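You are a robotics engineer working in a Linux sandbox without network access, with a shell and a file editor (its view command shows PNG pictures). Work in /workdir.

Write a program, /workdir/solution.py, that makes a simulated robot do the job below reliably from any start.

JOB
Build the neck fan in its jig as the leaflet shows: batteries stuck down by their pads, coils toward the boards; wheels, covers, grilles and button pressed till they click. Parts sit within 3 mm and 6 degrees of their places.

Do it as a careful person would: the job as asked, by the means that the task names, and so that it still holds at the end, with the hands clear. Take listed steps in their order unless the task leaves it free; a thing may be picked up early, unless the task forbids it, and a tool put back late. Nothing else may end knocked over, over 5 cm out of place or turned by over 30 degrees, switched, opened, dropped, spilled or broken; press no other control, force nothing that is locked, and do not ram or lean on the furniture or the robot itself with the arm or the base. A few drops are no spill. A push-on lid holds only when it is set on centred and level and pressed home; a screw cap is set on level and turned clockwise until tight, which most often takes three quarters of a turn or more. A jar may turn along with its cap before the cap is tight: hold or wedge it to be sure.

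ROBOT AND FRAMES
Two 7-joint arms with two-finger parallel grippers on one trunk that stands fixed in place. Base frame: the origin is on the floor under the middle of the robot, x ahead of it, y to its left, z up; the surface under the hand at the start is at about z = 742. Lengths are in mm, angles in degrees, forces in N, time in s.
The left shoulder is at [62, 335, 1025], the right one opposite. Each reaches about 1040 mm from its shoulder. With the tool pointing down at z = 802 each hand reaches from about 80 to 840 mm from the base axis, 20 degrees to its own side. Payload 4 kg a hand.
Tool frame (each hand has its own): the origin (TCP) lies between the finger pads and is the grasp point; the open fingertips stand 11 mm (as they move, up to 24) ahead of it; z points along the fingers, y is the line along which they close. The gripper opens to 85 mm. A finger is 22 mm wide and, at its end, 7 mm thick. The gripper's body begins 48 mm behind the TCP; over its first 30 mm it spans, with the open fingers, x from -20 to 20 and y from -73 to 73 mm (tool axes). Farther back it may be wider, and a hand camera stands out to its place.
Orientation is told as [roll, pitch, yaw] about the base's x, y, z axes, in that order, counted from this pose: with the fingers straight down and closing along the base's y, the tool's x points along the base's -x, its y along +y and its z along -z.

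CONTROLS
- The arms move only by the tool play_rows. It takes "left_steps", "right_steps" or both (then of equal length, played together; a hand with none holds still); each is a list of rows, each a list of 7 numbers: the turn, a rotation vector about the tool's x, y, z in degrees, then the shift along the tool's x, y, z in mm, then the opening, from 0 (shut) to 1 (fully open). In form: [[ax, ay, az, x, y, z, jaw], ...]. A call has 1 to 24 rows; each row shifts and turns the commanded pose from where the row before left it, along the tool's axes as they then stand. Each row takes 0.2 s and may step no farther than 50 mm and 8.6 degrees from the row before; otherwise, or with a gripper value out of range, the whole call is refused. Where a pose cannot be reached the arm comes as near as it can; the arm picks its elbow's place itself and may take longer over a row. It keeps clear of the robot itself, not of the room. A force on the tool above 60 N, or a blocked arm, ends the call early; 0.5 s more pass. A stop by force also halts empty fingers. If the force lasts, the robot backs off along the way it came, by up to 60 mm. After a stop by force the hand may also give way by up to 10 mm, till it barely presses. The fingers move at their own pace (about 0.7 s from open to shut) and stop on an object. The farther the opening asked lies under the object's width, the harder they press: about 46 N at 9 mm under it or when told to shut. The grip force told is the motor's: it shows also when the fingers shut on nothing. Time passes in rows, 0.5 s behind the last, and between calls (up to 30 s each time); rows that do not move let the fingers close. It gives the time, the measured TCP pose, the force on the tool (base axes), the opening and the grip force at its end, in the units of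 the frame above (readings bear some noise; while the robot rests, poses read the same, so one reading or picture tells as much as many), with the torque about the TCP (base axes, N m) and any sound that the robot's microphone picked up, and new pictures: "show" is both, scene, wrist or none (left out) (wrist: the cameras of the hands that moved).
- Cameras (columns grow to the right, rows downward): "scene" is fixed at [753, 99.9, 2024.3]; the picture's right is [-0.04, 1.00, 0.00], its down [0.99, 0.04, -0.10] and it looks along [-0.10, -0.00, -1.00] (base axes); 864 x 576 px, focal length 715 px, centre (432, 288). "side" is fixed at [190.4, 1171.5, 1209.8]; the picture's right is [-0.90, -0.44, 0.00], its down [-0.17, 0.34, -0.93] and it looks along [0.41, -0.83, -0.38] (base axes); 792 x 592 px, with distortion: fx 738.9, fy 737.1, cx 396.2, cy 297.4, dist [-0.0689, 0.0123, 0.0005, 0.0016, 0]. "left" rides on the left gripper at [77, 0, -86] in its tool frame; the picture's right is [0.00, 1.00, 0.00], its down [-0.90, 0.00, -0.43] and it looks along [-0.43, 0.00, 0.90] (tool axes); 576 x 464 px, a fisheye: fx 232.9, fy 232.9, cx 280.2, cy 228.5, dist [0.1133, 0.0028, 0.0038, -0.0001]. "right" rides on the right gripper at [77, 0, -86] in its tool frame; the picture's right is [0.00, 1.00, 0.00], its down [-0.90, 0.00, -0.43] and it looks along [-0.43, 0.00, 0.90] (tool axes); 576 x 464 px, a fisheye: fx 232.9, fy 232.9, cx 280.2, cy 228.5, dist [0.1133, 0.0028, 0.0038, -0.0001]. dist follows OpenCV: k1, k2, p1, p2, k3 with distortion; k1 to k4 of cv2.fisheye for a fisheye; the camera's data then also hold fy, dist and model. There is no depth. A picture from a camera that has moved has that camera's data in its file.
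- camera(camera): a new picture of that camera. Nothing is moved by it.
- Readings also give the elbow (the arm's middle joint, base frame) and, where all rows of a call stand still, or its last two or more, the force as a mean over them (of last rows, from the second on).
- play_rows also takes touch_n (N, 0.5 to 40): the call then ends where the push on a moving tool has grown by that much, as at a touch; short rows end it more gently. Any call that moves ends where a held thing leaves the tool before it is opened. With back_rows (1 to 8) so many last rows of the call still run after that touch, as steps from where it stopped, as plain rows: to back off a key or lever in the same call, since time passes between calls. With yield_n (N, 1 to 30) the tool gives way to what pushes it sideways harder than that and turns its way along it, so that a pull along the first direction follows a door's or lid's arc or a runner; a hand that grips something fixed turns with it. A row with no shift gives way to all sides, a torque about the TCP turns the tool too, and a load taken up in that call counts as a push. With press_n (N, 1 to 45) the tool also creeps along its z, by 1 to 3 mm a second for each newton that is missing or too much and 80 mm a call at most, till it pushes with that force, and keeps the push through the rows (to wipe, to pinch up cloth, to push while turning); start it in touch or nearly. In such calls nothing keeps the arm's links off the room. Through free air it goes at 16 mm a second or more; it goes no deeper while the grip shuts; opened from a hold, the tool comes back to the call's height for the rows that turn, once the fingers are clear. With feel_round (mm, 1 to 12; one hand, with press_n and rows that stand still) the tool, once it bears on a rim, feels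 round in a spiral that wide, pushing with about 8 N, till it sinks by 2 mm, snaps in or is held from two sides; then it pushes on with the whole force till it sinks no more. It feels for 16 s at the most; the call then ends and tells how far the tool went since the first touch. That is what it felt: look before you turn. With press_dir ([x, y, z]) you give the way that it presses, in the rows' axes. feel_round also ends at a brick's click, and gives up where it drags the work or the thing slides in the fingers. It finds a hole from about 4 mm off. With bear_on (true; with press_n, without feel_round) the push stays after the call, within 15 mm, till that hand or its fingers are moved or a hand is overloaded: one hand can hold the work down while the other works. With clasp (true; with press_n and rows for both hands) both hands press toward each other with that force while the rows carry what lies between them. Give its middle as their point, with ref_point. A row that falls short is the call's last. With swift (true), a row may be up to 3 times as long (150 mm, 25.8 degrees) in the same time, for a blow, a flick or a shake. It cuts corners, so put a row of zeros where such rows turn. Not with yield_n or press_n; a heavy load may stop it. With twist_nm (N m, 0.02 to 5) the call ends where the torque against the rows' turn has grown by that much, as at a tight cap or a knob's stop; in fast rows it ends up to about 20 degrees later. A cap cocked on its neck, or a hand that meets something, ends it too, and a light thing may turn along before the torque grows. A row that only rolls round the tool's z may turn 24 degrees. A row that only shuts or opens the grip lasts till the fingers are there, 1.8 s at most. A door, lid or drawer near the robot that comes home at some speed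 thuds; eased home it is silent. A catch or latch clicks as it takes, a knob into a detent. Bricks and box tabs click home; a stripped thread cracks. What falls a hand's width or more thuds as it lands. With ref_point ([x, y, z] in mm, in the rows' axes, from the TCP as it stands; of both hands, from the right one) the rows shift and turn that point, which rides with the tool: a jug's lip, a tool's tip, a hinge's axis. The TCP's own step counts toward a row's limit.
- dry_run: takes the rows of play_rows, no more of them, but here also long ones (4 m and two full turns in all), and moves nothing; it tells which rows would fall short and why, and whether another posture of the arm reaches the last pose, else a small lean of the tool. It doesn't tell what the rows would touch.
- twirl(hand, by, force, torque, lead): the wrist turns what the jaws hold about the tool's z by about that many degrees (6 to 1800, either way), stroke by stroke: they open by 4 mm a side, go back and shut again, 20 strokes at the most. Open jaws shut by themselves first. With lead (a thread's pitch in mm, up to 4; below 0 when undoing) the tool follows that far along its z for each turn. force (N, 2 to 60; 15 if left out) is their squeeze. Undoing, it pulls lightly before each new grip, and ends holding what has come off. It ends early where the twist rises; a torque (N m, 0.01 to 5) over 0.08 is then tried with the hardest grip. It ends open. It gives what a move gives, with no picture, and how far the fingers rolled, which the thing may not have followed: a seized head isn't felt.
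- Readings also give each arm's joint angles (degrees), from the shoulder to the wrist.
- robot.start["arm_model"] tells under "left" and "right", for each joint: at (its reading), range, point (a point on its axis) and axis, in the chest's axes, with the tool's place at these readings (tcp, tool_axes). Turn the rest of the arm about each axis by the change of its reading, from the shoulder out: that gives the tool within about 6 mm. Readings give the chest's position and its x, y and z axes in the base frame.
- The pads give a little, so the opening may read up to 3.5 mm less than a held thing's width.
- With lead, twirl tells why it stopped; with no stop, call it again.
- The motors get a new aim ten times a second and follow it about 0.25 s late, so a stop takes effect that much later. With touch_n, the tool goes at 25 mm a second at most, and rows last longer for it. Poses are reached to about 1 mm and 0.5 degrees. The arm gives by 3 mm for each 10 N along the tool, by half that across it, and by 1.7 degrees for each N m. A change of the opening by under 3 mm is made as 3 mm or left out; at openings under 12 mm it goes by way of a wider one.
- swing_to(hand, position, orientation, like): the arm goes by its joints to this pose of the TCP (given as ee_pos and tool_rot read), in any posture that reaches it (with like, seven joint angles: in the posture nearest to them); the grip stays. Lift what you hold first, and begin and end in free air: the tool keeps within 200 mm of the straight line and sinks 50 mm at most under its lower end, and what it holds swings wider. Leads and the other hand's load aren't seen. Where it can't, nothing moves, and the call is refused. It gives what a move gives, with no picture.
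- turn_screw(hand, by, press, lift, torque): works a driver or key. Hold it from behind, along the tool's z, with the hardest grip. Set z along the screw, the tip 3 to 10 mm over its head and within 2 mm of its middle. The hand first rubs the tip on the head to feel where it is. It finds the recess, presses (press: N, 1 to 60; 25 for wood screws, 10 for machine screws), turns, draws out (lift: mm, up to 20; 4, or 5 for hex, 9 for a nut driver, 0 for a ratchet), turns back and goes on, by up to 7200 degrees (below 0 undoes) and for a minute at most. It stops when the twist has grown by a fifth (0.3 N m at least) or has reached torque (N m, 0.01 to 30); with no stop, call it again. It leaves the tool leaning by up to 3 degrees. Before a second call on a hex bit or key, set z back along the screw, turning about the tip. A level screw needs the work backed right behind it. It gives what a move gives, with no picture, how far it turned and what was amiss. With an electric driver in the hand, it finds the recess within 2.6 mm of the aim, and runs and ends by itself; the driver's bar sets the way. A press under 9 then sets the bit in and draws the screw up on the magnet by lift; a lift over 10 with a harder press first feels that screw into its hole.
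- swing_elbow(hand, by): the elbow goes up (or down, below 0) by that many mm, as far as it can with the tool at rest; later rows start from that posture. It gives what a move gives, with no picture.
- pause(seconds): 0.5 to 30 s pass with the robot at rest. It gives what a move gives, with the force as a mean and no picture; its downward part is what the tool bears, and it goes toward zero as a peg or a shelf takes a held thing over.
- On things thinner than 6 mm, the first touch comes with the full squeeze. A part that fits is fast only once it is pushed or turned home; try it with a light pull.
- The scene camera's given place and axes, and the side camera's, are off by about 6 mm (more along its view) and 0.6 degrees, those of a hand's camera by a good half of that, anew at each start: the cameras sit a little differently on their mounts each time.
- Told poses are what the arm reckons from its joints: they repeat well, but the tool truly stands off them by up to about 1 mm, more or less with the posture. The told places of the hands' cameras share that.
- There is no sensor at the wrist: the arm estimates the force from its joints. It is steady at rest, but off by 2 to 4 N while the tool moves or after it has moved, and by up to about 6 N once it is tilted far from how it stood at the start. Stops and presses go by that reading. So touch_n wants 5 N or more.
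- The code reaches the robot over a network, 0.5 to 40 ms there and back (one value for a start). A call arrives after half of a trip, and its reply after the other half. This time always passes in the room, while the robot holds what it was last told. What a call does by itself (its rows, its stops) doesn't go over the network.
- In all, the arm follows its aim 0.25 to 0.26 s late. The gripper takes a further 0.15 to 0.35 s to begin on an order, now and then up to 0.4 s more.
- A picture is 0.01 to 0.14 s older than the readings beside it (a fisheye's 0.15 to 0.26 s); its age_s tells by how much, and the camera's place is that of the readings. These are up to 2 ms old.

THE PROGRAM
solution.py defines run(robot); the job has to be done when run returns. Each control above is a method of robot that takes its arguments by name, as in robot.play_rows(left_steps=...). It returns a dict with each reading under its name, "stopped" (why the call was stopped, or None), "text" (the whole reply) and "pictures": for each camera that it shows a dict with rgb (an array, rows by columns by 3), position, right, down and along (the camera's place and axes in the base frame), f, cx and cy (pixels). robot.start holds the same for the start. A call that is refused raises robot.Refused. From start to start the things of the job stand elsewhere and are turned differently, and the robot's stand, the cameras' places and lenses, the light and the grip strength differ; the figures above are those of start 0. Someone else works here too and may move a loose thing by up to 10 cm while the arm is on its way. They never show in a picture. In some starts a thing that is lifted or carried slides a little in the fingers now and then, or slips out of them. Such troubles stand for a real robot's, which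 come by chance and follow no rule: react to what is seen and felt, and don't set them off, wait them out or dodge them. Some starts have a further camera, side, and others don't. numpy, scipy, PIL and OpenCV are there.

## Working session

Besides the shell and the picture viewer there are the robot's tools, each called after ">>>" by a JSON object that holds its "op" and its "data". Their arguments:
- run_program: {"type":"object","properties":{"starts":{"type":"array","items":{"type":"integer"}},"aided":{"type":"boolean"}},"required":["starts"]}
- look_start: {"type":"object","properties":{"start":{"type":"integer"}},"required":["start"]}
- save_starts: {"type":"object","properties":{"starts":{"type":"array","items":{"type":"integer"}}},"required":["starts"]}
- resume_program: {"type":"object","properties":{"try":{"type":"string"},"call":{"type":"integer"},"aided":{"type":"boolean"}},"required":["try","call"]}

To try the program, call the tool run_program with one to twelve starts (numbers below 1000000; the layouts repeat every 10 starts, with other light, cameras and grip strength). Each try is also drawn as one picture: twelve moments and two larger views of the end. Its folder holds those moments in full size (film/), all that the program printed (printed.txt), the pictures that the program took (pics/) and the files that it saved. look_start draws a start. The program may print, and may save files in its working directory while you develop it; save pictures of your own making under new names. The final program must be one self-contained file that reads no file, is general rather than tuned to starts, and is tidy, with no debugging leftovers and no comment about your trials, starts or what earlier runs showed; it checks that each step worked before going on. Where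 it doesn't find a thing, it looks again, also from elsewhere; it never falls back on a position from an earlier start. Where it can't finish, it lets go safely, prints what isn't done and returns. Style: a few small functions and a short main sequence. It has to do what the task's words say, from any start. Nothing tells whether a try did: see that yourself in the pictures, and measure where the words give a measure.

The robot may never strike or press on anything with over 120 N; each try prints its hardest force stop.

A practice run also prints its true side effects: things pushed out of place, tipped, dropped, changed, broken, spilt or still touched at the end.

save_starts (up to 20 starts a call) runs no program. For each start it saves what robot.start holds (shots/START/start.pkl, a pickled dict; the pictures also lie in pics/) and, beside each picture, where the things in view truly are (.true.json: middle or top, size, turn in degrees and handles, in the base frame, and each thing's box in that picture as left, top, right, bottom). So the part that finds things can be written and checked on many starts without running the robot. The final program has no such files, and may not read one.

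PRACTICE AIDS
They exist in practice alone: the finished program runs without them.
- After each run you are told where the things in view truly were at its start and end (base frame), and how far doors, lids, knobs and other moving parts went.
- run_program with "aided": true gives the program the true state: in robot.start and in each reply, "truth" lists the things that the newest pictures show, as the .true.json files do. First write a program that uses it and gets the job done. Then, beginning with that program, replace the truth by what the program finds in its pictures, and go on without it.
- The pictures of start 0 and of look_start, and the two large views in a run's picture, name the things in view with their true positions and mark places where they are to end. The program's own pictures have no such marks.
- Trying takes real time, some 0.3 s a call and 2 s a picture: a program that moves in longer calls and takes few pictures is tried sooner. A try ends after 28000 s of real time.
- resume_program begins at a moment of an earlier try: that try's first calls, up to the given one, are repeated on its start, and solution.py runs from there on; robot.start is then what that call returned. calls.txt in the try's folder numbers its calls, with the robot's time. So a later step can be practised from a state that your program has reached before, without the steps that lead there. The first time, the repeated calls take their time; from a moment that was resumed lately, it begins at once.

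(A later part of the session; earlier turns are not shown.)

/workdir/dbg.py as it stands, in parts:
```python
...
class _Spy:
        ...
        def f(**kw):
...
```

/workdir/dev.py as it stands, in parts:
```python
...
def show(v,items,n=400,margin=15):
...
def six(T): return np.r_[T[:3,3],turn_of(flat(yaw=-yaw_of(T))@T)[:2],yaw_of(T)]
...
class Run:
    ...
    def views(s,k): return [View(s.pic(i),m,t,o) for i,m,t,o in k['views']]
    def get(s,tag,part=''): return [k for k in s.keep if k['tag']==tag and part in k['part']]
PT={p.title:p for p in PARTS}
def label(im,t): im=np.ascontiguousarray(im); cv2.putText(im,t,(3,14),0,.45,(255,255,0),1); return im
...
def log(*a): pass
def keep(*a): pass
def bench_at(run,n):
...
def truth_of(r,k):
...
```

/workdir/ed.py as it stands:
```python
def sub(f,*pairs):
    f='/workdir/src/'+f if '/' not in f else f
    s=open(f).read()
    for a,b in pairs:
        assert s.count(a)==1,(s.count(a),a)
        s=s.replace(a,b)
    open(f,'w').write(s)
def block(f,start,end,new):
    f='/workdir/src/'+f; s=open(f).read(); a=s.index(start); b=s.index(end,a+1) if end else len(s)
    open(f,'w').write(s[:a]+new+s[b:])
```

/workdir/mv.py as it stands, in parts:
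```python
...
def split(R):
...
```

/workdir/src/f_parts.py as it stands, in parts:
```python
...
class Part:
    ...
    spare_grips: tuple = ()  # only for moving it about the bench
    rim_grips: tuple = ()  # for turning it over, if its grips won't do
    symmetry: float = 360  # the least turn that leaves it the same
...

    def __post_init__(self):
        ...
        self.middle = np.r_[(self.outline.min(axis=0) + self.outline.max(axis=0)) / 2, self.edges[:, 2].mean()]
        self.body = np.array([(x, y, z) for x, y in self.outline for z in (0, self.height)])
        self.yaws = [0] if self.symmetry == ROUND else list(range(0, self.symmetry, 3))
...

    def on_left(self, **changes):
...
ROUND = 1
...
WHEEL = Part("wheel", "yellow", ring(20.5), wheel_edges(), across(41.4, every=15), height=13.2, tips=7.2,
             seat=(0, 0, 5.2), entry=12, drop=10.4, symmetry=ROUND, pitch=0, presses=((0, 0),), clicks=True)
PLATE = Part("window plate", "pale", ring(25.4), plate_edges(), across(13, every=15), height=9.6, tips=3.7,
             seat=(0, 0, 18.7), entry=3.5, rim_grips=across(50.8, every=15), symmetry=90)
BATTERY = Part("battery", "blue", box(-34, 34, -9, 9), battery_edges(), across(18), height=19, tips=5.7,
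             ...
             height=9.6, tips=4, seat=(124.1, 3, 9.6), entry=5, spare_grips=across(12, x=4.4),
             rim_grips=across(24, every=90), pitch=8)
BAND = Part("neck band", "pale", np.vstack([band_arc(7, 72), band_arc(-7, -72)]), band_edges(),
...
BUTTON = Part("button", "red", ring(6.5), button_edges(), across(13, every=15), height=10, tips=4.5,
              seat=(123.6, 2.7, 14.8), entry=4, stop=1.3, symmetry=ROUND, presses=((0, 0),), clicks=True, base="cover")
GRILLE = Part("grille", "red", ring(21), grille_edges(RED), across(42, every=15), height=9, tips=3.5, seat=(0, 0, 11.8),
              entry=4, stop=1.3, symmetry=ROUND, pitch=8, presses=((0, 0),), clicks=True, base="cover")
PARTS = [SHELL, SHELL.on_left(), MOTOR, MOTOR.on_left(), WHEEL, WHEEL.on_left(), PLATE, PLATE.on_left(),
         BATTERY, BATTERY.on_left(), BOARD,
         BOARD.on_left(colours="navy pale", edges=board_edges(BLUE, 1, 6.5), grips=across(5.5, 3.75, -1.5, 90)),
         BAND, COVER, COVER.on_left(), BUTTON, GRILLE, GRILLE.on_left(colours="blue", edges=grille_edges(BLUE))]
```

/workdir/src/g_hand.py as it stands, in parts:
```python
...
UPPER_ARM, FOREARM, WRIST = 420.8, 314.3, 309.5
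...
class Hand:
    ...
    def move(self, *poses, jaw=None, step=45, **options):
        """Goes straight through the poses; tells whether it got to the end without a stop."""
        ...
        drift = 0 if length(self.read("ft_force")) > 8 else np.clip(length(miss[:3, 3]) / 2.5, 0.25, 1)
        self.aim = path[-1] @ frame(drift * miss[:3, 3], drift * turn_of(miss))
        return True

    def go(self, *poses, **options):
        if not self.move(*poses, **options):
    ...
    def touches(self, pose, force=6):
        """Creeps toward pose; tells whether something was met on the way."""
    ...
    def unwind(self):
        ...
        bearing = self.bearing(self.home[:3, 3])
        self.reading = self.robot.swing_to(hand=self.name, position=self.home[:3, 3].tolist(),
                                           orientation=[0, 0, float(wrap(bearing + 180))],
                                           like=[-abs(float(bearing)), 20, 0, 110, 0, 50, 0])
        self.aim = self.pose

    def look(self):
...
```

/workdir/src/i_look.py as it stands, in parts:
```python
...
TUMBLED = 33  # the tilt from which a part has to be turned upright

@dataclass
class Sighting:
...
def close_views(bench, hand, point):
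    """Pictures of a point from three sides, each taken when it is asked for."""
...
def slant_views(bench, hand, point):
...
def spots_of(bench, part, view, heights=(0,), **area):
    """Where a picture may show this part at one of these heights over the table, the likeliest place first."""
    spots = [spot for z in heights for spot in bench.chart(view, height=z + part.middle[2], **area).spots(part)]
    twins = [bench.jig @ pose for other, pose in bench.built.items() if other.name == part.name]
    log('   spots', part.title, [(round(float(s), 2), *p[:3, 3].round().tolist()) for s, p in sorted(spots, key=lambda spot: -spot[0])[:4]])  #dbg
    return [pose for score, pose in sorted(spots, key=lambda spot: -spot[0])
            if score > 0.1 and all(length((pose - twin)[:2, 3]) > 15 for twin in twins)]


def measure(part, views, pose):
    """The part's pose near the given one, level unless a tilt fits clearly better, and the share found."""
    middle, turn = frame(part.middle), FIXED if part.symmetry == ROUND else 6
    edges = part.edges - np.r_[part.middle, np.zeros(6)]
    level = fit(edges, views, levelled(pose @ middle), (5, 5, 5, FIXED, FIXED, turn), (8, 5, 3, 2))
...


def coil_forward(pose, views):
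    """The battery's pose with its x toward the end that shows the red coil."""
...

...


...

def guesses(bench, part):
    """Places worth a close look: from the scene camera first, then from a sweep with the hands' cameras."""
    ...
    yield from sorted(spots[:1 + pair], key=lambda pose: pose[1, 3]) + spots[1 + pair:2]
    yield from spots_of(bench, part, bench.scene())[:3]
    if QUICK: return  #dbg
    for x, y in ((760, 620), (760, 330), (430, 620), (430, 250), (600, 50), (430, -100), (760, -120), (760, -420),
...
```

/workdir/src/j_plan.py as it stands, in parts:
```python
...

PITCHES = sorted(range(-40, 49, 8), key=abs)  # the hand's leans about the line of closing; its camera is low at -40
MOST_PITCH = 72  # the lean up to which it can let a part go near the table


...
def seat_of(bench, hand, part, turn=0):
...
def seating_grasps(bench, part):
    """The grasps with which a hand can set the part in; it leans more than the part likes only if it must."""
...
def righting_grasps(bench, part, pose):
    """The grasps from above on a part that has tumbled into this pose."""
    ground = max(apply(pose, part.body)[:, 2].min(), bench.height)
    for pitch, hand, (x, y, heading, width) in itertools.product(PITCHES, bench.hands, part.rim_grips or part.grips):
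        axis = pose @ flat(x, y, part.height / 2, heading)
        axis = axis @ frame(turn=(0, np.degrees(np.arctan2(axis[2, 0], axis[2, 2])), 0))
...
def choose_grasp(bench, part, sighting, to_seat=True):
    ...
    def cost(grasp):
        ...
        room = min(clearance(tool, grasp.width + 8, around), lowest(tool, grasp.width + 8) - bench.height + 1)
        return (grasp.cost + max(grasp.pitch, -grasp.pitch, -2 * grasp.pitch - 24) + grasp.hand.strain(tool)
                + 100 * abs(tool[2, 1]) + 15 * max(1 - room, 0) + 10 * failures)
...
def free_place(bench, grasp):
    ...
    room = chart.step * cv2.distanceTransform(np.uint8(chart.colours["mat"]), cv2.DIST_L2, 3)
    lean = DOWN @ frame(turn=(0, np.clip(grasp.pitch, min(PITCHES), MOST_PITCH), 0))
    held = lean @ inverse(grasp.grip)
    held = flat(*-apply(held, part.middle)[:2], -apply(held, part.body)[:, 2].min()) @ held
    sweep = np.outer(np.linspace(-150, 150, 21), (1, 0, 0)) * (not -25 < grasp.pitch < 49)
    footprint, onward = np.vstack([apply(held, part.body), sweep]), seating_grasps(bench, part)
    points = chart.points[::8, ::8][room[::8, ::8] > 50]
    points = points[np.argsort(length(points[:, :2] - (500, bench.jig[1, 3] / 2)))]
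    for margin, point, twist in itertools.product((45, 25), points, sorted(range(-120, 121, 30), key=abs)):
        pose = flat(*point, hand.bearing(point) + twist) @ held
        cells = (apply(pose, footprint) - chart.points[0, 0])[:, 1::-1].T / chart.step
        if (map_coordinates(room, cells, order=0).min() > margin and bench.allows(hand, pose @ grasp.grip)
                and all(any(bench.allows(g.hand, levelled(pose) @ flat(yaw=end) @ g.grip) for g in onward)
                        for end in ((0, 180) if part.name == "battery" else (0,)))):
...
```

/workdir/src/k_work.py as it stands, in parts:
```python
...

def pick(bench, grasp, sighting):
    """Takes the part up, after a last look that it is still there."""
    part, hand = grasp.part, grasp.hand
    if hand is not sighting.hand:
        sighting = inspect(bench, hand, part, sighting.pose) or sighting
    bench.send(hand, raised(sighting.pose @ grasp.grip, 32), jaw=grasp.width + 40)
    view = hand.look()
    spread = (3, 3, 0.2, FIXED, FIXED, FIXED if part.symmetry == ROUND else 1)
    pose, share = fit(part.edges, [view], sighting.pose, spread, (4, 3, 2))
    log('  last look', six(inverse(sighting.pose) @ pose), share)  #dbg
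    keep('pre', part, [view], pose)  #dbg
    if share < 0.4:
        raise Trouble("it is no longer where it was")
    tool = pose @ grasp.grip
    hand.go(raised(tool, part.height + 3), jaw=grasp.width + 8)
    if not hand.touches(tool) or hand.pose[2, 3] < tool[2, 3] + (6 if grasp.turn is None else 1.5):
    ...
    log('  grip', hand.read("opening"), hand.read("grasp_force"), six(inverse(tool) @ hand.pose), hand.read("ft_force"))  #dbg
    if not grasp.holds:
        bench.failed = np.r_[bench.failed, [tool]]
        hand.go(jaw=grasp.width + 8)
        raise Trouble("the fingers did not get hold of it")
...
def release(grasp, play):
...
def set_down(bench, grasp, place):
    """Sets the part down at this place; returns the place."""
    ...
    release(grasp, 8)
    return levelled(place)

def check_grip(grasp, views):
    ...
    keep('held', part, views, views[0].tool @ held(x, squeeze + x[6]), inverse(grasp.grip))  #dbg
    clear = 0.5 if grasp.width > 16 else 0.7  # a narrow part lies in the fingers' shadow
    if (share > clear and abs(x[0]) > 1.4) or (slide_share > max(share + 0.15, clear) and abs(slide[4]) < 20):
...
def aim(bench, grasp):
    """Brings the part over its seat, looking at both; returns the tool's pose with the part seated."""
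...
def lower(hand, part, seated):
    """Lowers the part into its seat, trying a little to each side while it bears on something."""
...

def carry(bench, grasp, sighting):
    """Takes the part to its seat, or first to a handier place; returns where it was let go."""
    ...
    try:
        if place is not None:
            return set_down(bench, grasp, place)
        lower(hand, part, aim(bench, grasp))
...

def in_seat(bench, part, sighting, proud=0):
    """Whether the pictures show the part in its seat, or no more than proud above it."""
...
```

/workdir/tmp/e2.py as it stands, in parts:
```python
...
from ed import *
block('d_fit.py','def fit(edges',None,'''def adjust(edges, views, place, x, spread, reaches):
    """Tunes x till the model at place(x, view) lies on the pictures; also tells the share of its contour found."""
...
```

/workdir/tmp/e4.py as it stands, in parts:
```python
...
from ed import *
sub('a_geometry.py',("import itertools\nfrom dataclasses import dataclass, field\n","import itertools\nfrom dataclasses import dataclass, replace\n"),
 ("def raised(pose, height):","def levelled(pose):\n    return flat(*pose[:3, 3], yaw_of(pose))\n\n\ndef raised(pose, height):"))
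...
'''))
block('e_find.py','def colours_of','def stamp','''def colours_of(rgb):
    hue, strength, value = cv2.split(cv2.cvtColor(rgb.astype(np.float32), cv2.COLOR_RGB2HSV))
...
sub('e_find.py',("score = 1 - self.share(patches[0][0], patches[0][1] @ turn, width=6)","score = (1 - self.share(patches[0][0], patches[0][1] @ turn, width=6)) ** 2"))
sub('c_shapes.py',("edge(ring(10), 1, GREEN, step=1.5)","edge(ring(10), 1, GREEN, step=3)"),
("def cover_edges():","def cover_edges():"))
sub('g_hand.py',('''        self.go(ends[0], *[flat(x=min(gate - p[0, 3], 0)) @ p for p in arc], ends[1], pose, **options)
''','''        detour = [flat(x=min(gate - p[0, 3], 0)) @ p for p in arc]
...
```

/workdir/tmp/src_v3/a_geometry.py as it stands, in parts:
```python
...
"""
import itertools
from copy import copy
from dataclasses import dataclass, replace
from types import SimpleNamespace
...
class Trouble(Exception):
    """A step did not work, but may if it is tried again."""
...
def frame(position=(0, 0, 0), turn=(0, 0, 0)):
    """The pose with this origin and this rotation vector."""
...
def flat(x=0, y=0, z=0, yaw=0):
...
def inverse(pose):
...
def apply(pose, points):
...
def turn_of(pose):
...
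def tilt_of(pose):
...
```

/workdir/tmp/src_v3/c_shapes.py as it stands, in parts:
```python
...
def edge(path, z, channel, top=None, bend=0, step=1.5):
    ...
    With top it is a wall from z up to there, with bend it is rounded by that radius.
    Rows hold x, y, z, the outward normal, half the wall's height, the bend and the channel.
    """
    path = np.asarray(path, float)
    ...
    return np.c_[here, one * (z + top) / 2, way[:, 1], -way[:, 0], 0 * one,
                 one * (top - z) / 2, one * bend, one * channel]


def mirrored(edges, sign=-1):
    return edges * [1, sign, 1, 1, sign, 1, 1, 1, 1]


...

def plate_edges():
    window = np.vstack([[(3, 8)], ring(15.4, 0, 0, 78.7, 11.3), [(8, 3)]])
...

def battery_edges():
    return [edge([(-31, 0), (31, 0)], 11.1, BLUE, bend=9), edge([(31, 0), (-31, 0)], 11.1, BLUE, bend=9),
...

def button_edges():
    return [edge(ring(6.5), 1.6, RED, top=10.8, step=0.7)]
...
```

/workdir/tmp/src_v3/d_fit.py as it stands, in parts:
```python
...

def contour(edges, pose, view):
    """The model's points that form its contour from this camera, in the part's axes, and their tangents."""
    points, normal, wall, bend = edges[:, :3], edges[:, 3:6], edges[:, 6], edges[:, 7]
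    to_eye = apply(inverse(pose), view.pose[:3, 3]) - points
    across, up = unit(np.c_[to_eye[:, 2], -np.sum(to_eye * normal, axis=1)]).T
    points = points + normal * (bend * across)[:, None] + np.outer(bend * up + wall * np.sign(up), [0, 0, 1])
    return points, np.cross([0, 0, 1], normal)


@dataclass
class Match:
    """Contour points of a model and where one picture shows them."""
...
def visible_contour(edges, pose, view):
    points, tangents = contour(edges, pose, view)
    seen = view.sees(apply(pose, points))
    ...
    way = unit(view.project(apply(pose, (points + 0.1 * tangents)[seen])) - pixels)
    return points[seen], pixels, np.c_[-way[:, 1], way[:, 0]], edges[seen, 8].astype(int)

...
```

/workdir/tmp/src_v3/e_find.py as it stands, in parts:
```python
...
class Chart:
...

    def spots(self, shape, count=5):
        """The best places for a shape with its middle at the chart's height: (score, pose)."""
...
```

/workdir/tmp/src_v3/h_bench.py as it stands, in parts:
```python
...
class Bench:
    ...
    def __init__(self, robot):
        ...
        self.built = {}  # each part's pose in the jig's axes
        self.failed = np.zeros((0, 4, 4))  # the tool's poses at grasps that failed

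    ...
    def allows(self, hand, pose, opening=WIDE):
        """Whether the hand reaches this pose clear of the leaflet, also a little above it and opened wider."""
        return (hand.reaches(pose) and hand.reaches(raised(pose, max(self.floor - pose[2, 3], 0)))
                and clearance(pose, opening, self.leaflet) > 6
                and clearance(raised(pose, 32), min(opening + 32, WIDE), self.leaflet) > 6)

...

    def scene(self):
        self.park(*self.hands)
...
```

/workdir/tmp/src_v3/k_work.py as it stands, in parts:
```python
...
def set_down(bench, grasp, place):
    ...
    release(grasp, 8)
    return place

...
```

View /workdir/tmp/tum.png

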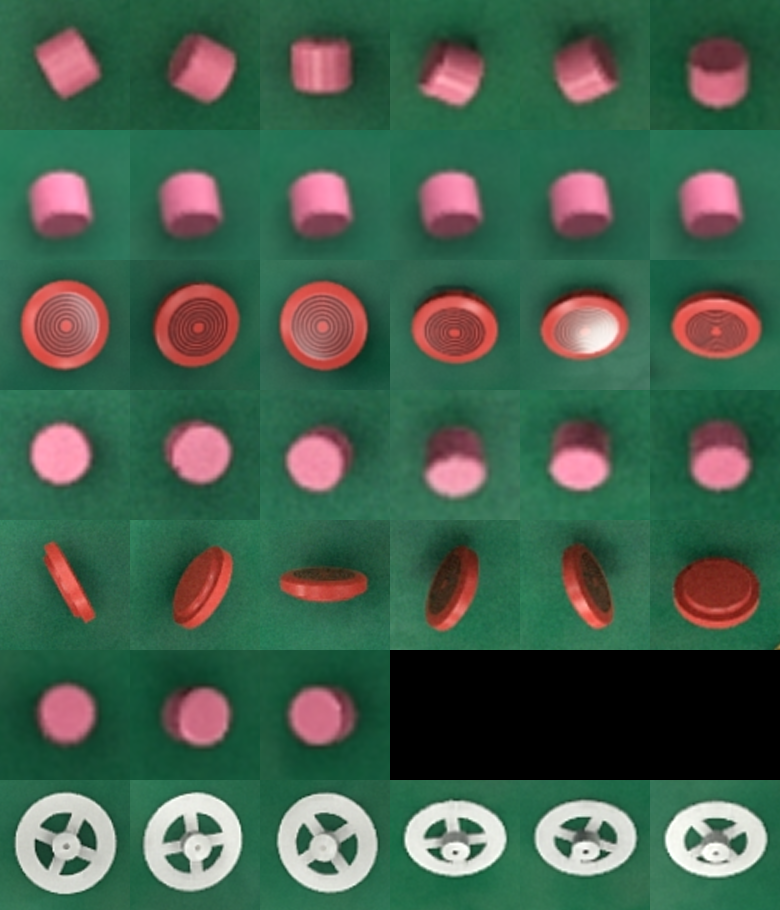

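```bash
cd /workdir && python3 - <<'EOF'
from ed import *
sub('c_shapes.py',
('''    Rows hold x, y, z, the outward normal, half the wall's height, the bend and the channel.
''','''    Rows hold x, y, z, the outward normal, half the wall's height, the bend, the channel and the side it is seen from.
'''),
('one * bend, one * channel]','one * bend, one * channel, one]'),
('''def mirrored(edges, sign=-1):
    return edges * [1, sign, 1, 1, sign, 1, 1, 1, 1]
''','''def mirrored(edges):
    return edges * [1, -1, 1, 1, -1, 1, 1, 1, 1, 1]


def from_below(*edges, z=1):
    return np.vstack(edges) * [1, 1, z, 1, 1, 1, 1, 1, 1, -1]
'''),
('''def plate_edges():''','''def wheel_marks():
    rim = edge(ring(20.7), 0, YELLOW, top=13.2)
    return [rim, from_below(rim, rim, edge(ring(7.6)[::-1], 0, YELLOW, step=1))]


def plate_edges():'''),
('''def battery_edges():''','''def plate_marks():
    return [edge(ring(6.5), 9.6, LIGHT, step=0.3), from_below(*plate_edges(), z=0)]


def battery_edges():'''),
('''def button_edges():''','''def grille_marks(channel):
    return [edge(ring(14.8)[::-1], 8.9, channel), from_below(*grille_edges(channel))]


def button_edges():'''))
block('d_fit.py','def contour(','@dataclass','''def contour(edges, pose, view):
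    """The model's points that form its contour from this camera, in the part's axes, their tangents and channels."""
    eye = apply(inverse(pose), view.pose[:3, 3])
    edges = edges[(eye[2] - edges[:, 2]) * edges[:, 9] > 0]
    points, normal, (wall, bend, channel, side) = edges[:, :3], edges[:, 3:6], edges[:, 6:].T
    across, up = unit(np.c_[eye[2] - points[:, 2], np.sum((points - eye) * normal, axis=1)]).T
    points = points + normal * (bend * across)[:, None] + np.outer(bend * up + wall * side * np.sign(up), [0, 0, 1])
    return points, np.cross([0, 0, 1], normal) * side[:, None], channel.astype(int)


''')
sub('d_fit.py',('points, tangents = contour','points, tangents, channel = contour'),('edges[seen, 8].astype(int)','channel[seen]'))
block('e_find.py','    def spots(',None,'''    def peaks(self, scores, count):
        """The cells with the highest scores, well apart."""
        for _ in range(count):
            cell = np.unravel_index(scores.argmax(), scores.shape)
            yield cell
            scores = scores * (length(self.points - self.points[cell]) > 25)

    def spots(self, shape):
        """The best places for a shape with its middle at the chart's height: (score, pose)."""
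        edges = shape.edges[::len(shape.edges) // 80 + 1]
        falls = {channel: self.falls(int(channel)) for channel in set(edges[:, 8])}

        def score(yaw):
            pose = flat(*self.points.mean(axis=(0, 1)), yaw) @ frame(-shape.middle)
            path = shape.outline @ pose[:2, :2].T
            return (self.contour_share(edges, pose, falls) ** 2 * np.minimum(self.share(shape.colours, path) / 0.7, 1)
                    * (1 - 0.7 * self.share(shape.colours, path, width=6)))

        scores = np.dstack([score(yaw) for yaw in shape.yaws])
        return [(scores[cell].max(), flat(*self.points[cell], shape.yaws[scores[cell].argmax()]) @ flat(z=-shape.middle[2]))
                for cell in self.peaks(scores.max(axis=2), 5)]

    def patches(self, part):
        """For each point, how well it marks the middle of a patch of this part's colour and size."""
        colour = part.colours.split()[0]
        return (cv2.GaussianBlur(self.colours[colour], (0, 0), part.radius / 2 / self.step)
                * np.maximum(1 - 3 * self.share(colour, ring(part.radius + 10), width=3), 0))

''')
sub('f_parts.py',
('''    rim_grips: tuple''','''    marks: tuple = ()  # further contours that tell which way up it lies
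    rim_grips: tuple'''),
('''        self.body =''','''        self.radius = length(self.outline - self.middle[:2]).max()
        self.body ='''),
('drop=10.4, symmetry=ROUND, pitch=0, presses=((0, 0),), clicks=True)','drop=10.4, marks=wheel_marks(), symmetry=ROUND, pitch=0,\n             presses=((0, 0),), clicks=True)'),
('entry=3.5, rim_grips','entry=3.5, marks=plate_marks(), rim_grips'),
('             rim_grips=across(24','             marks=[from_below(*board_edges(LIME, 0, 1)[:2], z=0)], rim_grips=across(24'),
('grips=across(5.5, 3.75, -1.5, 90)),','grips=across(5.5, 3.75, -1.5, 90),\n                       marks=[from_below(*board_edges(BLUE, 0, 1)[:2], z=0)]),'),
('entry=4, stop=1.3, symmetry=ROUND, presses=((0, 0),), clicks=True, base="cover")','entry=4, stop=1.3, marks=[from_below(*button_edges())], symmetry=ROUND,\n              presses=((0, 0),), clicks=True, base="cover")'),
('entry=4, stop=1.3, symmetry=ROUND, pitch=8, presses=((0, 0),), clicks=True, base="cover")','entry=4, stop=1.3, marks=grille_marks(RED), symmetry=ROUND, pitch=8, presses=((0, 0),), clicks=True,\n              base="cover")'),
('GRILLE, GRILLE.on_left(colours="blue", edges=grille_edges(BLUE))]','GRILLE,\n         GRILLE.on_left(colours="blue", edges=grille_edges(BLUE), marks=grille_marks(BLUE))]'))
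sub('i_look.py',('np.r_[part.middle, np.zeros(6)]','np.r_[part.middle, np.zeros(7)]'),
('def coil_forward(','''def patches_of(bench, part, views, heights, **area):
    """The points at which all these pictures show a patch of the part's colour, the best first."""
    found = []
    for height in heights:
        charts = [bench.chart(view, height=height, **area) for view in views]
        scores = np.mean([chart.patches(part) for chart in charts], axis=0)
        found += [(scores[cell], charts[0].points[cell]) for cell in charts[0].peaks(scores, 3)]
    return [point for score, point in sorted(found, key=lambda patch: -patch[0]) if score > 0.1]


def measure_any_way_up(part, views, upright, middles):
    """As measure, for a part that may have tumbled, with its middle near one of these points."""
    middle = np.r_[part.middle[:2], part.height / 2]
    edges = np.vstack([part.edges, *part.marks]) - np.r_[middle, np.zeros(7)]

    def evidence(found):
        count = sum(len(visible_contour(edges, found[0], view)[0]) for view in views)
        return count * (found[1] - 0.3 - tilt_of(found[0]) / 9000)

    turns = Rotation.random(120 if part.symmetry == ROUND else 400, random_state=0).as_rotvec(degrees=True)
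    rough = [fit(edges[::3], views, frame(point, turn), (5, 5, 5, 20, 20, 20), (8, 4)) for point in middles for turn in turns]
    poses = [upright @ frame(middle)] + [pose for pose, _ in sorted(rough, key=evidence)[-10:]]
    fits = [fit(edges, views, pose, (5, 5, 5, 15, 15, 15), (6, 4, 3, 2)) for pose in poses]
    log('   ways', [(round(tilt_of(f[0])), round(float(f[1]), 2), round(evidence(f))) for f in fits])  #dbg
    pose, share = max(fits, key=evidence)
    return pose @ frame(-middle), share


def coil_forward('''))
EOF
cat > tmp/t1.py <<'EOF'
from dev import *
import time,dev
dev.log=lambda *a: print('   ',sorted({(w[0]//20*20):w for w in sorted(a[1],key=lambda w:w[2])}.values(),key=lambda w:-w[2])[:3],'up',a[1][0]) if 'ways' in a[0] else None
sel=sys.argv[1].split(','); ims=[]
for name in sorted(glob.glob('runs/02[23]_*')):
    name=name[5:]; r=Run(name); b=bench_at(name,0)
    for k in r.get('tumbled')+r.get('upright'):
        part=PT[k['part']]
        if not any(s in part.title for s in sel) or k['tag'] not in sys.argv[2]: continue
        V=r.views(k)
        if len(V)<3 or length((V[0].tool-V[1].tool)[:3,0])<.1: continue
        t0=time.time(); t=truth_of(r,k); point=k['pose'][:3,3]; half=60+part.radius
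        sp=spots_of(b,part,V[0],(0,),centre=point,half=(half,half),step=half/100)
        up,sh=max([measure(part,V[:3],p) for p in [levelled(k['pose'])]+sp[:2]],key=lambda f:f[1])
        P=patches_of(b,part,V,range(4,40,4),centre=point,half=(half+30,half+30))
        P=[p for p in P if length((p-point)[:2])<(60 if k['tag']=='tumbled' else 20)]
        pose,share=measure_any_way_up(part,V,up,[apply(up,part.middle)] if sh>.5 or not P else P[:1])
        c=apply(pose,(0,0,part.height/2))
        print(name,k['tag'],part.title,len(V),'true',t and t['tilt'],'got',round(tilt_of(pose)),round(share,2),'up',round(sh,2),'off',t and c-t['centre'],'patch',P and P[0]-c,round(time.time()-t0))
        ims+=[label(show(V[-1],[(np.vstack([part.edges,*part.marks]),pose)],150,6),name[-2:]+' %d'%tilt_of(pose))]
save('t1',grid(ims,8))
EOF
python3 tmp/t1.py wheel,grille,button tumbled
```

```text
    [(180, 0.99, 896), (1, 0.71, 582)] up (1, 0.71, 582)
022_start11 tumbled right wheel 6 true 180 got 180 0.99 up 0.54 off [ 0.35 -0.49  1.13] patch [-1.63 -1.09 -2.6 ] 3
    [(180, 1.0, 905), (0, 0.71, 579)] up (0, 0.71, 579)
022_start14 tumbled right wheel 6 true None got 180 1.0 up 0.52 off None patch [ 0.65 -0.69  1.5 ] 3
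    [(90, 0.68, 505), (40, 0.08, -277)] up (40, 0.08, -277)
022_start14 tumbled left wheel 6 true None got 90 0.68 up 0.17 off None patch [-0.63  0.35  3.64] 3
    [(180, 0.96, 859), (0, 0.71, 574)] up (0, 0.71, 574)
022_start16 tumbled right wheel 6 true 180 got 180 0.96 up 0.52 off [-0.19 -0.34  0.53] patch [-0.43 -0.49  1.2 ] 3
    [(90, 0.71, 532), (3, 0.09, -235)] up (3, 0.09, -235)
022_start16 tumbled left wheel 6 true 90 got 90 0.71 up 0.12 off [-0.24 -0.04  0.9 ] patch [0.08 0.27 3.82] 3
    [(92, 0.94, 220), (147, 0.92, 211), (8, 0.88, 200)] up (8, 0.88, 200)
022_start16 tumbled right button 6 true None got 92 0.94 up 0.82 off None patch [1.12 0.53 0.81] 2
    [(178, 0.95, 333), (2, 0.55, 226)] up (2, 0.55, 226)
022_start16 tumbled left grille 6 true None got 178 0.95 up 1.0 off None patch [ 0.62  0.41 -2.71] 2
    [(180, 0.98, 879), (179, 0.98, 878), (0, 0.72, 584)] up (0, 0.72, 584)
022_start18 tumbled right wheel 6 true 180 got 180 0.98 up 0.54 off [0.01 0.18 0.79] patch [-1.09  0.64  1.17] 3
    [(90, 0.73, 566), (11, 0.09, -241)] up (11, 0.09, -241)
022_start18 tumbled left wheel 6 true 90 got 90 0.73 up 0.11 off [0.31 0.66 1.11] patch [ 0.86 -0.35  3.85] 3
    [(87, 1.0, 240), (6, 0.84, 187), (69, 0.5, 66)] up (6, 0.84, 187)
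023_start12 tumbled right button 6 true None got 87 1.0 up 0.87 off None patch [-1.24 -0.97  0.94] 2
    [(178, 0.95, 331), (2, 0.55, 229)] up (2, 0.55, 229)
023_start12 tumbled left grille 6 true 180 got 178 0.95 up 1.0 off [-0.07  0.01  2.58] patch [ 0.16  0.22 -2.14] 2
    [(1, 0.93, 570)] up (0, 0.77, 420)
023_start15 tumbled right grille 6 true None got 1 0.93 up 1.0 off None patch [-0.73  0.47 -0.88] 2
    [(1, 1.0, 244)] up (1, 1.0, 244)
023_start17 tumbled right button 6 true None got 1 1.0 up 1.0 off None patch [-0.66  0.34 -0.51] 2
    [(90, 0.71, 285), (43, 0.18, -103)] up (43, 0.18, -103)
023_start17 tumbled right grille 6 true None got 90 0.71 up 0.29 off None patch [-0.53 -0.5   2.56] 2
    [(179, 0.91, 309), (1, 0.53, 207)] up (1, 0.53, 207)
023_start17 tumbled left grille 6 true 180 got 179 0.91 up 1.0 off [0.07 0.13 2.22] patch [-0.66 -0.11 -2.26] 2
    [(180, 0.96, 339), (0, 0.56, 236)] up (0, 0.56, 236)
023_start19 tumbled left grille 6 true 180 got 180 0.96 up 1.0 off [0.02 1.47 2.05] patch [ 0.37  0.73 -2.29] 2
    [(180, 1.0, 900), (0, 0.72, 593)] up (0, 0.72, 593)
023_start19 tumbled right wheel 6 true None got 180 1.0 up 0.56 off None patch [-0.85 -1.22 -2.03] 3
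```

```bash
cd /workdir && python3 - <<'EOF'
from ed import *
sub('i_look.py',('''        count = sum(len(visible_contour(edges, found[0], view)[0]) for view in views)
        return count * (found[1] - 0.3 - tilt_of(found[0]) / 9000)
''','''        pose = found[0]
        return sum(np.sum(m.weights / (1 + (m.misses(pose) / 0.5) ** 2) - 0.25 - tilt_of(pose) / 9000)
                   for m in (match(edges, pose, view, 2) for view in views))
'''))
EOF
python3 tmp/t1.py plate,board,button tumbled; python3 tmp/t1.py plate,button,wheel,"right grille" upright | cut -c1-120
```

```text
    [(180, 1.0, 477), (0, 0.61, 363)] up (0, 0.61, 363)
022_start14 tumbled right window plate 6 true None got 180 1.0 up 1.0 off None patch [-1.24 -1.12 -0.66] 9
    [(180, 0.99, 398), (0, 0.59, 276)] up (0, 0.59, 276)
022_start14 tumbled left window plate 6 true None got 180 0.99 up 1.0 off None patch [-0.44  0.35 -0.96] 9
    [(180, 1.0, 409), (1, 0.61, 278)] up (1, 0.61, 278)
022_start16 tumbled right window plate 6 true 180 got 180 1.0 up 1.0 off [-0.69 -0.66  0.37] patch [-0.83  0.32  3.36] 9
    [(180, 0.99, 314), (1, 0.61, 174)] up (1, 0.61, 174)
022_start16 tumbled left window plate 6 true 180 got 180 0.99 up 1.0 off [-0.61 -0.12  0.45] patch [-1.23  0.1  -0.72] 9
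    [(84, 0.94, 150), (8, 0.88, 100)] up (8, 0.88, 100)
022_start16 tumbled right button 6 true None got 84 0.91 up 0.82 off None patch [-1.19  0.46  0.92] 2
    [(150, 0.82, 198), (18, 0.39, -6)] up (18, 0.39, -6)
022_start18 tumbled right board 6 true 148 got 150 0.82 up 0.52 off [-0.34 -0.27  0.76] patch [2.11 0.72 4.2 ] 9
    [(180, 1.0, 268), (0, 0.61, 193)] up (0, 0.61, 193)
022_start18 tumbled left board 6 true 180 got 180 1.0 up 0.61 off [-0.13  0.12  0.68] patch [-0.8  -0.78  3.29] 8
    [(86, 0.83, 139), (6, 0.84, 94)] up (6, 0.84, 94)
023_start12 tumbled right button 6 true None got 86 0.83 up 0.87 off None patch [ 1.2  -1.    1.15] 3
    [(2, 1.0, 207), (179, 1.0, 200)] up (1, 1.0, 207)
023_start17 tumbled right button 6 true None got 2 1.0 up 1.0 off None patch [-0.66  0.33 -0.51] 3
    [(1, 1.0, 180), (179, 1.0, 174)] up (1, 1.0, 180)
023_start12 upright right button 6 true None got 1 1.0 up 1.0 off None patch [-0.59 -0.6   3.41] 3
    [(0, 0.9, 347)] up (0, 0.92, 346)
023_start12 upright right grille 6 true None got 0 0.92 up 1.0 off None patch [-1.14  0.92 -0.46] 3
    [(1, 0.94, 594)] up (1, 0.93, 589)
023_start12 upright right wheel 6 true 0 got 1 0.94 up 0.88 off [-0.08 -0.11  1.06] patch [-0.56 -0.61 -2.61] 3
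    [(0, 0.96, 682)] up (0, 0.96, 682)
023_start12 upright right window plate 5 true 0 got 0 0.96 up 1.0 off [ 0.18 -0.    0.17] patch [ 0.54  0.55 -0.72] 8
    [(0, 1.0, 187), (180, 1.0, 180)] up (0, 1.0, 187)
023_start15 upright right button 6 true None got 0 1.0 up 1.0 off None patch [-0.62 -0.53  3.27] 3
    [(1, 0.95, 392)] up (1, 0.96, 392)
023_start15 upright right grille 6 true None got 1 0.95 up 1.0 off None patch [ 0.84 -1.01 -0.88] 3
    [(1, 0.92, 609)] up (1, 0.91, 606)
023_start15 upright right wheel 6 true 0 got 1 0.92 up 0.89 off [-0.28 -0.    1.16] patch [-0.73 -0.54  1.07] 3
    [(0, 0.92, 843)] up (0, 0.92, 843)
023_start15 upright right window plate 6 true 0 got 0 0.92 up 1.0 off [-0.43 -0.16  1.07] patch [ 0.68  0.53 -0.84] 9
    [(0, 1.0, 161), (179, 1.0, 155), (180, 1.0, 155)] up (0, 1.0, 161)
023_start17 upright right button 5 true None got 0 1.0 up 1.0 off None patch [-0.59 -0.55  3.31] 2
    [(1, 0.94, 332)] up (1, 0.95, 332)
023_start17 upright right grille 5 true None got 1 0.94 up 1.0 off None patch [ 0.96 -1.03 -0.71] 2
    [(0, 0.94, 644)] up (0, 0.94, 640)
023_start17 upright right wheel 6 true 0 got 0 0.94 up 0.89 off [-0.16  0.08  1.4 ] patch [-0.48 -0.4  -2.43] 3
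    [(0, 0.94, 870)] up (0, 0.94, 870)
023_start17 upright right window plate 6 true None got 0 0.94 up 0.99 off None patch [ 0.56  0.53 -0.48] 9
    [(1, 1.0, 94), (179, 1.0, 90)] up (1, 1.0, 94)
023_start19 upright right button 3 true None got 1 1.0 up 1.0 off None patch [-0.52 -0.52  3.57] 1
    [(1, 1.0, 212)] up (2, 1.0, 211)
023_start19 upright right grille 3 true None got 1 1.0 up 1.0 off None patch [ 1.03 -1.   -1.22] 2
    [(0, 0.95, 632)] up (0, 0.95, 630)
023_start19 upright right wheel 6 true 0 got 0 0.95 up 0.89 off [-0.17  0.95 -0.09] patch [-0.51 -0.39 -2.15] 3
    [(0, 0.96, 838)] up (0, 0.96, 838)
023_start19 upright right window plate 6 true None got 0 0.96 up 0.99 off None patch [ 0.51  0.65 -0.51] 9
```

```bash
cd /workdir && python3 - <<'EOF'
from ed import *
sub('a_geometry.py',('import itertools\n','import itertools\nfrom contextlib import suppress\n'))
sub('g_hand.py',
('''        self.aim = path[-1] @ frame(drift * miss[:3, 3], drift * turn_of(miss))
''','''        self.aim = path[-1] @ frame(drift * miss[:3, 3], drift * turn_of(miss))
        if drift * length(miss[:3, 3]) > 12:
            raise Trouble("the arm fell short")
'''),
('''        self.reading = self.robot.swing_to(hand=self.name, position=self.home[:3, 3].tolist(),
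                                           orientation=[0, 0, float(wrap(bearing + 180))],
                                           like=[-abs(float(bearing)), 20, 0, 110, 0, 50, 0])
''','''        with suppress(self.robot.Refused):
            self.reading = self.robot.swing_to(hand=self.name, position=self.home[:3, 3].tolist(),
                                               orientation=[0, 0, float(wrap(bearing + 180))],
                                               like=[-abs(float(bearing)), 20, 0, 110, 0, 50, 0])
'''))
sub('h_bench.py',
('''        self.failed =''','''        self.handled = set()  # the kinds of part that have been lifted, and so may have fallen
        self.failed ='''),
('''clear of the leaflet, also a little above it and opened wider."""''','''clear of the trunk and the leaflet, also a little above it."""'''),
('''                and clearance(pose, opening, self.leaflet) > 6
''','''                and apply(pose, (0, 0, -WRIST))[0] > 180 and clearance(pose, opening, self.leaflet) > 6
'''),
('''    def scene(self):''','''    def has_built(self, part, point):
        """Whether a part of this kind is built in at this point."""
        return any(other.name == part.name and length((apply(self.jig @ pose, other.middle) - point)[:2]) < 15
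                   for other, pose in self.built.items())

    def scene(self):'''))
block('i_look.py','    twins = [','\n\ndef measure(','''    log('   spots', part.title, [(round(float(s), 2), *p[:3, 3].round().tolist()) for s, p in sorted(spots, key=lambda spot: -spot[0])[:4]])  #dbg
    return [pose for score, pose in sorted(spots, key=lambda spot: -spot[0])
            if score > 0.1 and not bench.has_built(part, apply(pose, part.middle))]
''')
sub('i_look.py',('''key=lambda patch: -patch[0]) if score > 0.1]''','''key=lambda patch: -patch[0])
            if score > 0.1 and not bench.has_built(part, point)]'''))
block('i_look.py','def coil_forward(','def guesses(','''def colours_at(view, points):
    return cv2.remap(view.rgb, view.project(points).astype(np.float32), None, cv2.INTER_LINEAR).astype(float)


def coil_forward(pose, views):
    """The battery's pose with its x toward the end that shows the red coil."""
    def redness(end):
        points = apply(end, [list(itertools.product((34.5, 35.5, 36.5), (-2, 0, 2), (8, 10, 12, 14)))])
        return np.mean([np.maximum(colours_at(view, points) @ (1, -2, 1), 0) for view in views])

    log('   coil', redness(pose), redness(pose @ flat(yaw=180)))  #dbg
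    return max(pose, pose @ flat(yaw=180), key=redness)


def pad_down(pose, views):
    """The battery's pose with its underside where the pale pad shows, or downward if it does not show."""
    axis = pose @ frame((0, 0, 10), (-np.degrees(np.arctan2(pose[2, 1], pose[2, 2])), 0, 0))
    rolls = np.arange(-180, 180, 5)
    poses = np.array([axis @ frame(turn=(roll, 0, 0)) @ flat(z=-10) for roll in rolls])
    points = np.array([apply(rolled, [(x, 0, 0.5) for x in range(-14, 15, 2)]) for rolled in poses])
    votes = sum((colours_of(colours_at(view, points))["pale"].mean(axis=1) - 0.5)
                * (poses[:, :3, 2] @ unit((axis - view.pose)[:3, 3]) > 0.45) for view in views)
    best = np.argmax(sum(np.roll(votes, shift) for shift in range(-6, 7)) - abs(rolls) / 100)
    log('   pad', rolls[best], sum(np.roll(votes, shift) for shift in range(-6, 7))[[best, 36]])  #dbg
    return poses[best if abs(rolls[best]) > TUMBLED else abs(rolls).argmin()]


def inspect(bench, hand, part, guess):
    """Looks closely for the part round a guess; None if it is not there."""
    point, half = apply(guess, part.middle), 60 + part.radius
    views, area = list(close_views(bench, hand, point)), dict(centre=point, half=(half, half))
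    if len(views) < 2:
        return None
    pose, share = measure(part, views, guess)
    if share < 0.85:
        heights = (0, 12, 24, 36, 46) if bench.on_jig(point, 40) else (0,)
        spots = spots_of(bench, part, views[0], heights, step=half / 100, **area)
        pose, share = max([(pose, share)] + [measure(part, views, spot) for spot in spots[:2 + len(heights)]],
                          key=lambda found: found[1])
    log('  seen', part.title, hand.name, six(pose) - [0, 0, bench.height, 0, 0, 0], share)  #dbg
    keep('seen', part, views, pose, guess)  #dbg
    moved = length(apply(pose, part.body) - apply(guess, part.body)).max() > 6
    if part.name in bench.handled and part.radius < 40 and (moved or share < 0.75):
        middles = [apply(pose, part.middle)] + patches_of(bench, part, views, range(4, 64, 4), **area)[:1]
        views += slant_views(bench, hand, middles[0 if share > 0.5 else -1])
        pose, share = measure_any_way_up(part, views, pose, middles)
        log('  any way', six(pose) - [0, 0, bench.height, 0, 0, 0], 'tilt', tilt_of(pose), share)  #dbg
        keep('any', part, views, pose, guess)  #dbg
        pose, share = measure(part, views[:3], pose) if tilt_of(pose) < 8 else (pose, share + 0.15)
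    if share < 0.65 or bench.has_built(part, apply(pose, part.middle)):
        return None
    return Sighting(pad_down(coil_forward(pose, views), views) if part.name == "battery" else pose, hand, views)


''')
sub('i_look.py',('''    yield from spots_of(bench, part, bench.scene())[:3]
''','''    yield from [frame(point - part.middle) for point in patches_of(bench, part, [bench.scene()], [15])[:2]]
    yield from spots_of(bench, part, bench.scene())[:3]
'''))
sub('j_plan.py',
('''PITCHES = sorted(range(-40, 49, 8), key=abs)  # the hand's leans about the line of closing; its camera is low at -40
MOST_PITCH = 72  # the lean up to which it can let a part go near the table
''','''PITCHES = [0, 8, -8, 16, -16, 24, 32, 40, 48]  # the hand's leans about the line of closing, away from its camera
LEAST_PITCH, MOST_PITCH = -40, 72  # the leans at which it comes down on the table
'''),
('''    ground = max(apply(pose, part.body)[:, 2].min(), bench.height)
    for pitch, hand, (x, y, heading, width) in itertools.product(PITCHES, bench.hands, part.rim_grips or part.grips):
''','''    ground, pitches = max(apply(pose, part.body)[:, 2].min() - 2, bench.height), range(LEAST_PITCH, 49, 8)
    for pitch, hand, (x, y, heading, width) in itertools.product(pitches, bench.hands, part.rim_grips or part.grips):
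'''),
('max(grasp.pitch, -grasp.pitch, -2 * grasp.pitch - 24)','max(abs(grasp.pitch), LEAST_PITCH - 2 * grasp.pitch)'),
('''    lean = DOWN @ frame(turn=(0, np.clip(grasp.pitch, min(PITCHES), MOST_PITCH), 0))
    held = lean @ inverse(grasp.grip)
''','''    taken = chart.points[cv2.erode(np.uint8(chart.bench & (room == 0)), np.ones((2, 2))) > 0][::5]
    taken[:, 2] += 24 + 24 * bench.on_jig(taken)
    held = DOWN @ frame(turn=(0, np.clip(grasp.pitch, LEAST_PITCH, MOST_PITCH), 0)) @ inverse(grasp.grip)
'''),
('''    sweep = np.outer(np.linspace(-150, 150, 21), (1, 0, 0)) * (not -25 < grasp.pitch < 49)
    footprint, onward = np.vstack([apply(held, part.body), sweep]), seating_grasps(bench, part)
    points = chart.points[::8, ::8][room[::8, ::8] > 50]
''','''    points, onward = chart.points[::8, ::8][room[::8, ::8] > 40], seating_grasps(bench, part)
'''),
('apply(pose, footprint)','apply(pose, part.body)'),
('''                and all(any(''','''                and clearance(pose @ grasp.grip, grasp.width + 8, taken) > 5
                and all(any('''))
sub('k_work.py',
('''def pick(bench, grasp, sighting):
    """Takes the part up, after a last look that it is still there."""
''','''def last_look(hand, part, pose):
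    view = hand.look()
    spread = (3, 3, 0.2, FIXED, FIXED, FIXED if part.symmetry == ROUND else 1)
    was = pose  #dbg
    pose, share = fit(part.edges, [view], pose, spread, (4, 3, 2))
    log('  last look', six(inverse(was) @ pose), share)  #dbg
    keep('pre', part, [view], pose)  #dbg
    if share < 0.4:
        raise Trouble("it is no longer where it was")
    return pose


def pick(bench, grasp, sighting):
'''),
('''    view = hand.look()
    spread = (3, 3, 0.2, FIXED, FIXED, FIXED if part.symmetry == ROUND else 1)
    pose, share = fit(part.edges, [view], sighting.pose, spread, (4, 3, 2))
    log('  last look', six(inverse(sighting.pose) @ pose), share)  #dbg
    keep('pre', part, [view], pose)  #dbg
    if share < 0.4:
        raise Trouble("it is no longer where it was")
    tool = pose @ grasp.grip
''','''    tool = (last_look(hand, part, sighting.pose) if tilt_of(sighting.pose) < 8 else sighting.pose) @ grasp.grip
    bench.handled.add(part.name)
'''),
('    if hand is not sighting.hand:\n','    if hand is not sighting.hand and grasp.turn is not None:\n'),
('return levelled(place)','return place'),
('''    clear = 0.5 if''','''    if not grasp.holds:
        raise Trouble("it slipped out of the fingers")
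    clear = 0.5 if'''))
block('k_work.py','''    try:
        if place is not None:''','def in_seat(','''    for place in (place, sighting.pose):
        try:
            return set_in(bench, grasp) if place is None else set_down(bench, grasp, place)
        except Trouble as trouble:
            print(f"{part.title}: {trouble}")
            log('  TROUBLE', trouble)  #dbg
        hand.move()
        if not grasp.holds:
            return hand.pose @ inverse(grasp.grip)
    hand.touches(raised(hand.aim, bench.height - hand.aim[2, 3]))
    release(grasp, 8)
    return hand.pose @ inverse(grasp.grip)


''')
sub('k_work.py',('def carry(','''def set_in(bench, grasp):
    lower(grasp.hand, grasp.part, aim(bench, grasp))
    release(grasp, 3.5)
    return seat_of(bench, grasp.hand, grasp.part)


def carry('''))
EOF
python3 - <<'EOF'
from dev import *
import dev
dev.log=lambda *a: print(*a) if 'pad' in a[0] else None
for name in sorted(glob.glob('runs/02[123]_*')):
    name=name[5:]; r=Run(name); b=bench_at(name,0)
    for k in r.get('tumbled','battery')+r.get('upright','battery')[:1]+(r.get('seen','battery')[-2:] if '021' in name else []):
        part=PT[k['part']]; V=r.views(k)
        if len(V)<3 or length((V[0].tool-V[1].tool)[:3,0])<.1: continue
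        t=truth_of(r,k); point=k['pose'][:3,3]; half=60+part.radius
        sp=spots_of(b,part,V[0],(0,),centre=point,half=(half,half),step=half/100)
        up,sh=max([measure(part,V[:3],p) for p in [k['pose']]+sp[:2]],key=lambda f:f[1])
        pose,share=measure_any_way_up(part,V,up,[apply(up,part.middle)])
        P=pad_down(coil_forward(pose,V),V)
        print(name,k['tag'],len(V),'true',t and t['tilt'],'got',round(tilt_of(pose)),round(tilt_of(P)),round(share,2),'up',round(sh,2),t and apply(P,(1.5,0,9.5))-t['centre'])
EOF
```

```text
   pad 0 [0. 0.]
021_start11 seen 3 true 0 got 53 0 1.0 up 1.0 [-0.21  0.71  0.67]
   pad 0 [0. 0.]
021_start11 seen 3 true 0 got 32 0 0.99 up 0.99 [-0.55 -0.79  0.61]
   pad 0 [0. 0.]
021_start13 seen 3 true 0 got 4 0 1.0 up 1.0 [-0.36  1.41  0.9 ]
   pad 0 [0. 0.]
021_start13 seen 3 true 0 got 14 0 1.0 up 1.0 [-0.69  0.55  0.8 ]
   pad 0 [0. 0.]
021_start14 seen 3 true 0 got 27 0 1.0 up 1.0 [-0.7   0.18  0.59]
   pad 0 [0. 0.]
021_start14 seen 3 true 0 got 6 1 1.0 up 1.0 [-0.08  0.14  0.26]
   pad 0 [0. 0.]
021_start16 seen 3 true 0 got 1 0 1.0 up 1.0 [-0.88 -0.51  1.11]
   pad 0 [0. 0.]
021_start16 seen 3 true 0 got 3 0 1.0 up 1.0 [-0.08 -0.61  1.02]
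   pad 0 [0. 0.]
021_start18 seen 3 true 0 got 12 0 1.0 up 1.0 [0.35 0.18 0.75]
   pad 0 [0. 0.]
021_start18 seen 3 true 0 got 10 0 1.0 up 1.0 [-0.13  0.2   0.63]
   pad 0 [0. 0.]
021_start5 seen 3 true 1 got 7 0 1.0 up 1.0 [0.65 1.04 0.36]
   pad 0 [0. 0.]
021_start5 seen 3 true 0 got 18 0 1.0 up 1.0 [0.06 0.37 0.6 ]
   pad 0 [0. 0.]
022_start14 tumbled 6 true None got 29 0 1.0 up 1.0 None
   pad 100 [9.07 0.  ]
022_start14 tumbled 6 true None got 6 100 0.81 up 0.79 None
   pad 105 [11.13  0.  ]
022_start16 tumbled 6 true None got 34 105 0.83 up 0.79 None
   pad 105 [10.8  0. ]
022_start18 tumbled 6 true 90 got 32 105 0.84 up 0.8 [ 0.31  0.45 -0.03]
   pad 85 [6.3 0. ]
023_start12 tumbled 6 true 72 got 13 85 0.87 up 0.87 [-0.44 -0.31  0.54]
   pad -100 [9. 0.]
023_start12 tumbled 5 true 90 got 14 100 0.8 up 0.8 [ 0.32 -0.27  0.49]
   pad 0 [0. 0.]
023_start12 upright 5 true 0 got 8 0 0.96 up 0.99 [-0.22 -0.83  0.26]
   pad 130 [23.33  0.  ]
023_start15 tumbled 6 true 120 got 9 130 0.8 up 0.8 [0.38 0.48 0.41]
   pad -160 [36.  0.]
023_start15 tumbled 6 true 150 got 6 160 0.8 up 0.8 [-0.18  0.01  0.51]
   pad 0 [0. 0.]
023_start15 upright 6 true 0 got 7 0 0.99 up 1.0 [-0.19  0.04  1.09]
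   pad 100 [11.5  0. ]
023_start17 tumbled 5 true None got 30 100 0.83 up 0.8 None
   pad -105 [13.53  0.  ]
023_start17 tumbled 6 true None got 3 105 0.81 up 0.79 None
   pad 0 [0. 0.]
023_start17 upright 3 true None got 19 0 0.99 up 0.99 None
   pad -130 [24.67  0.  ]
023_start19 tumbled 6 true None got 22 130 0.79 up 0.8 None
   pad 0 [0. 0.]
023_start19 upright 5 true None got 22 1 0.99 up 1.0 None
```

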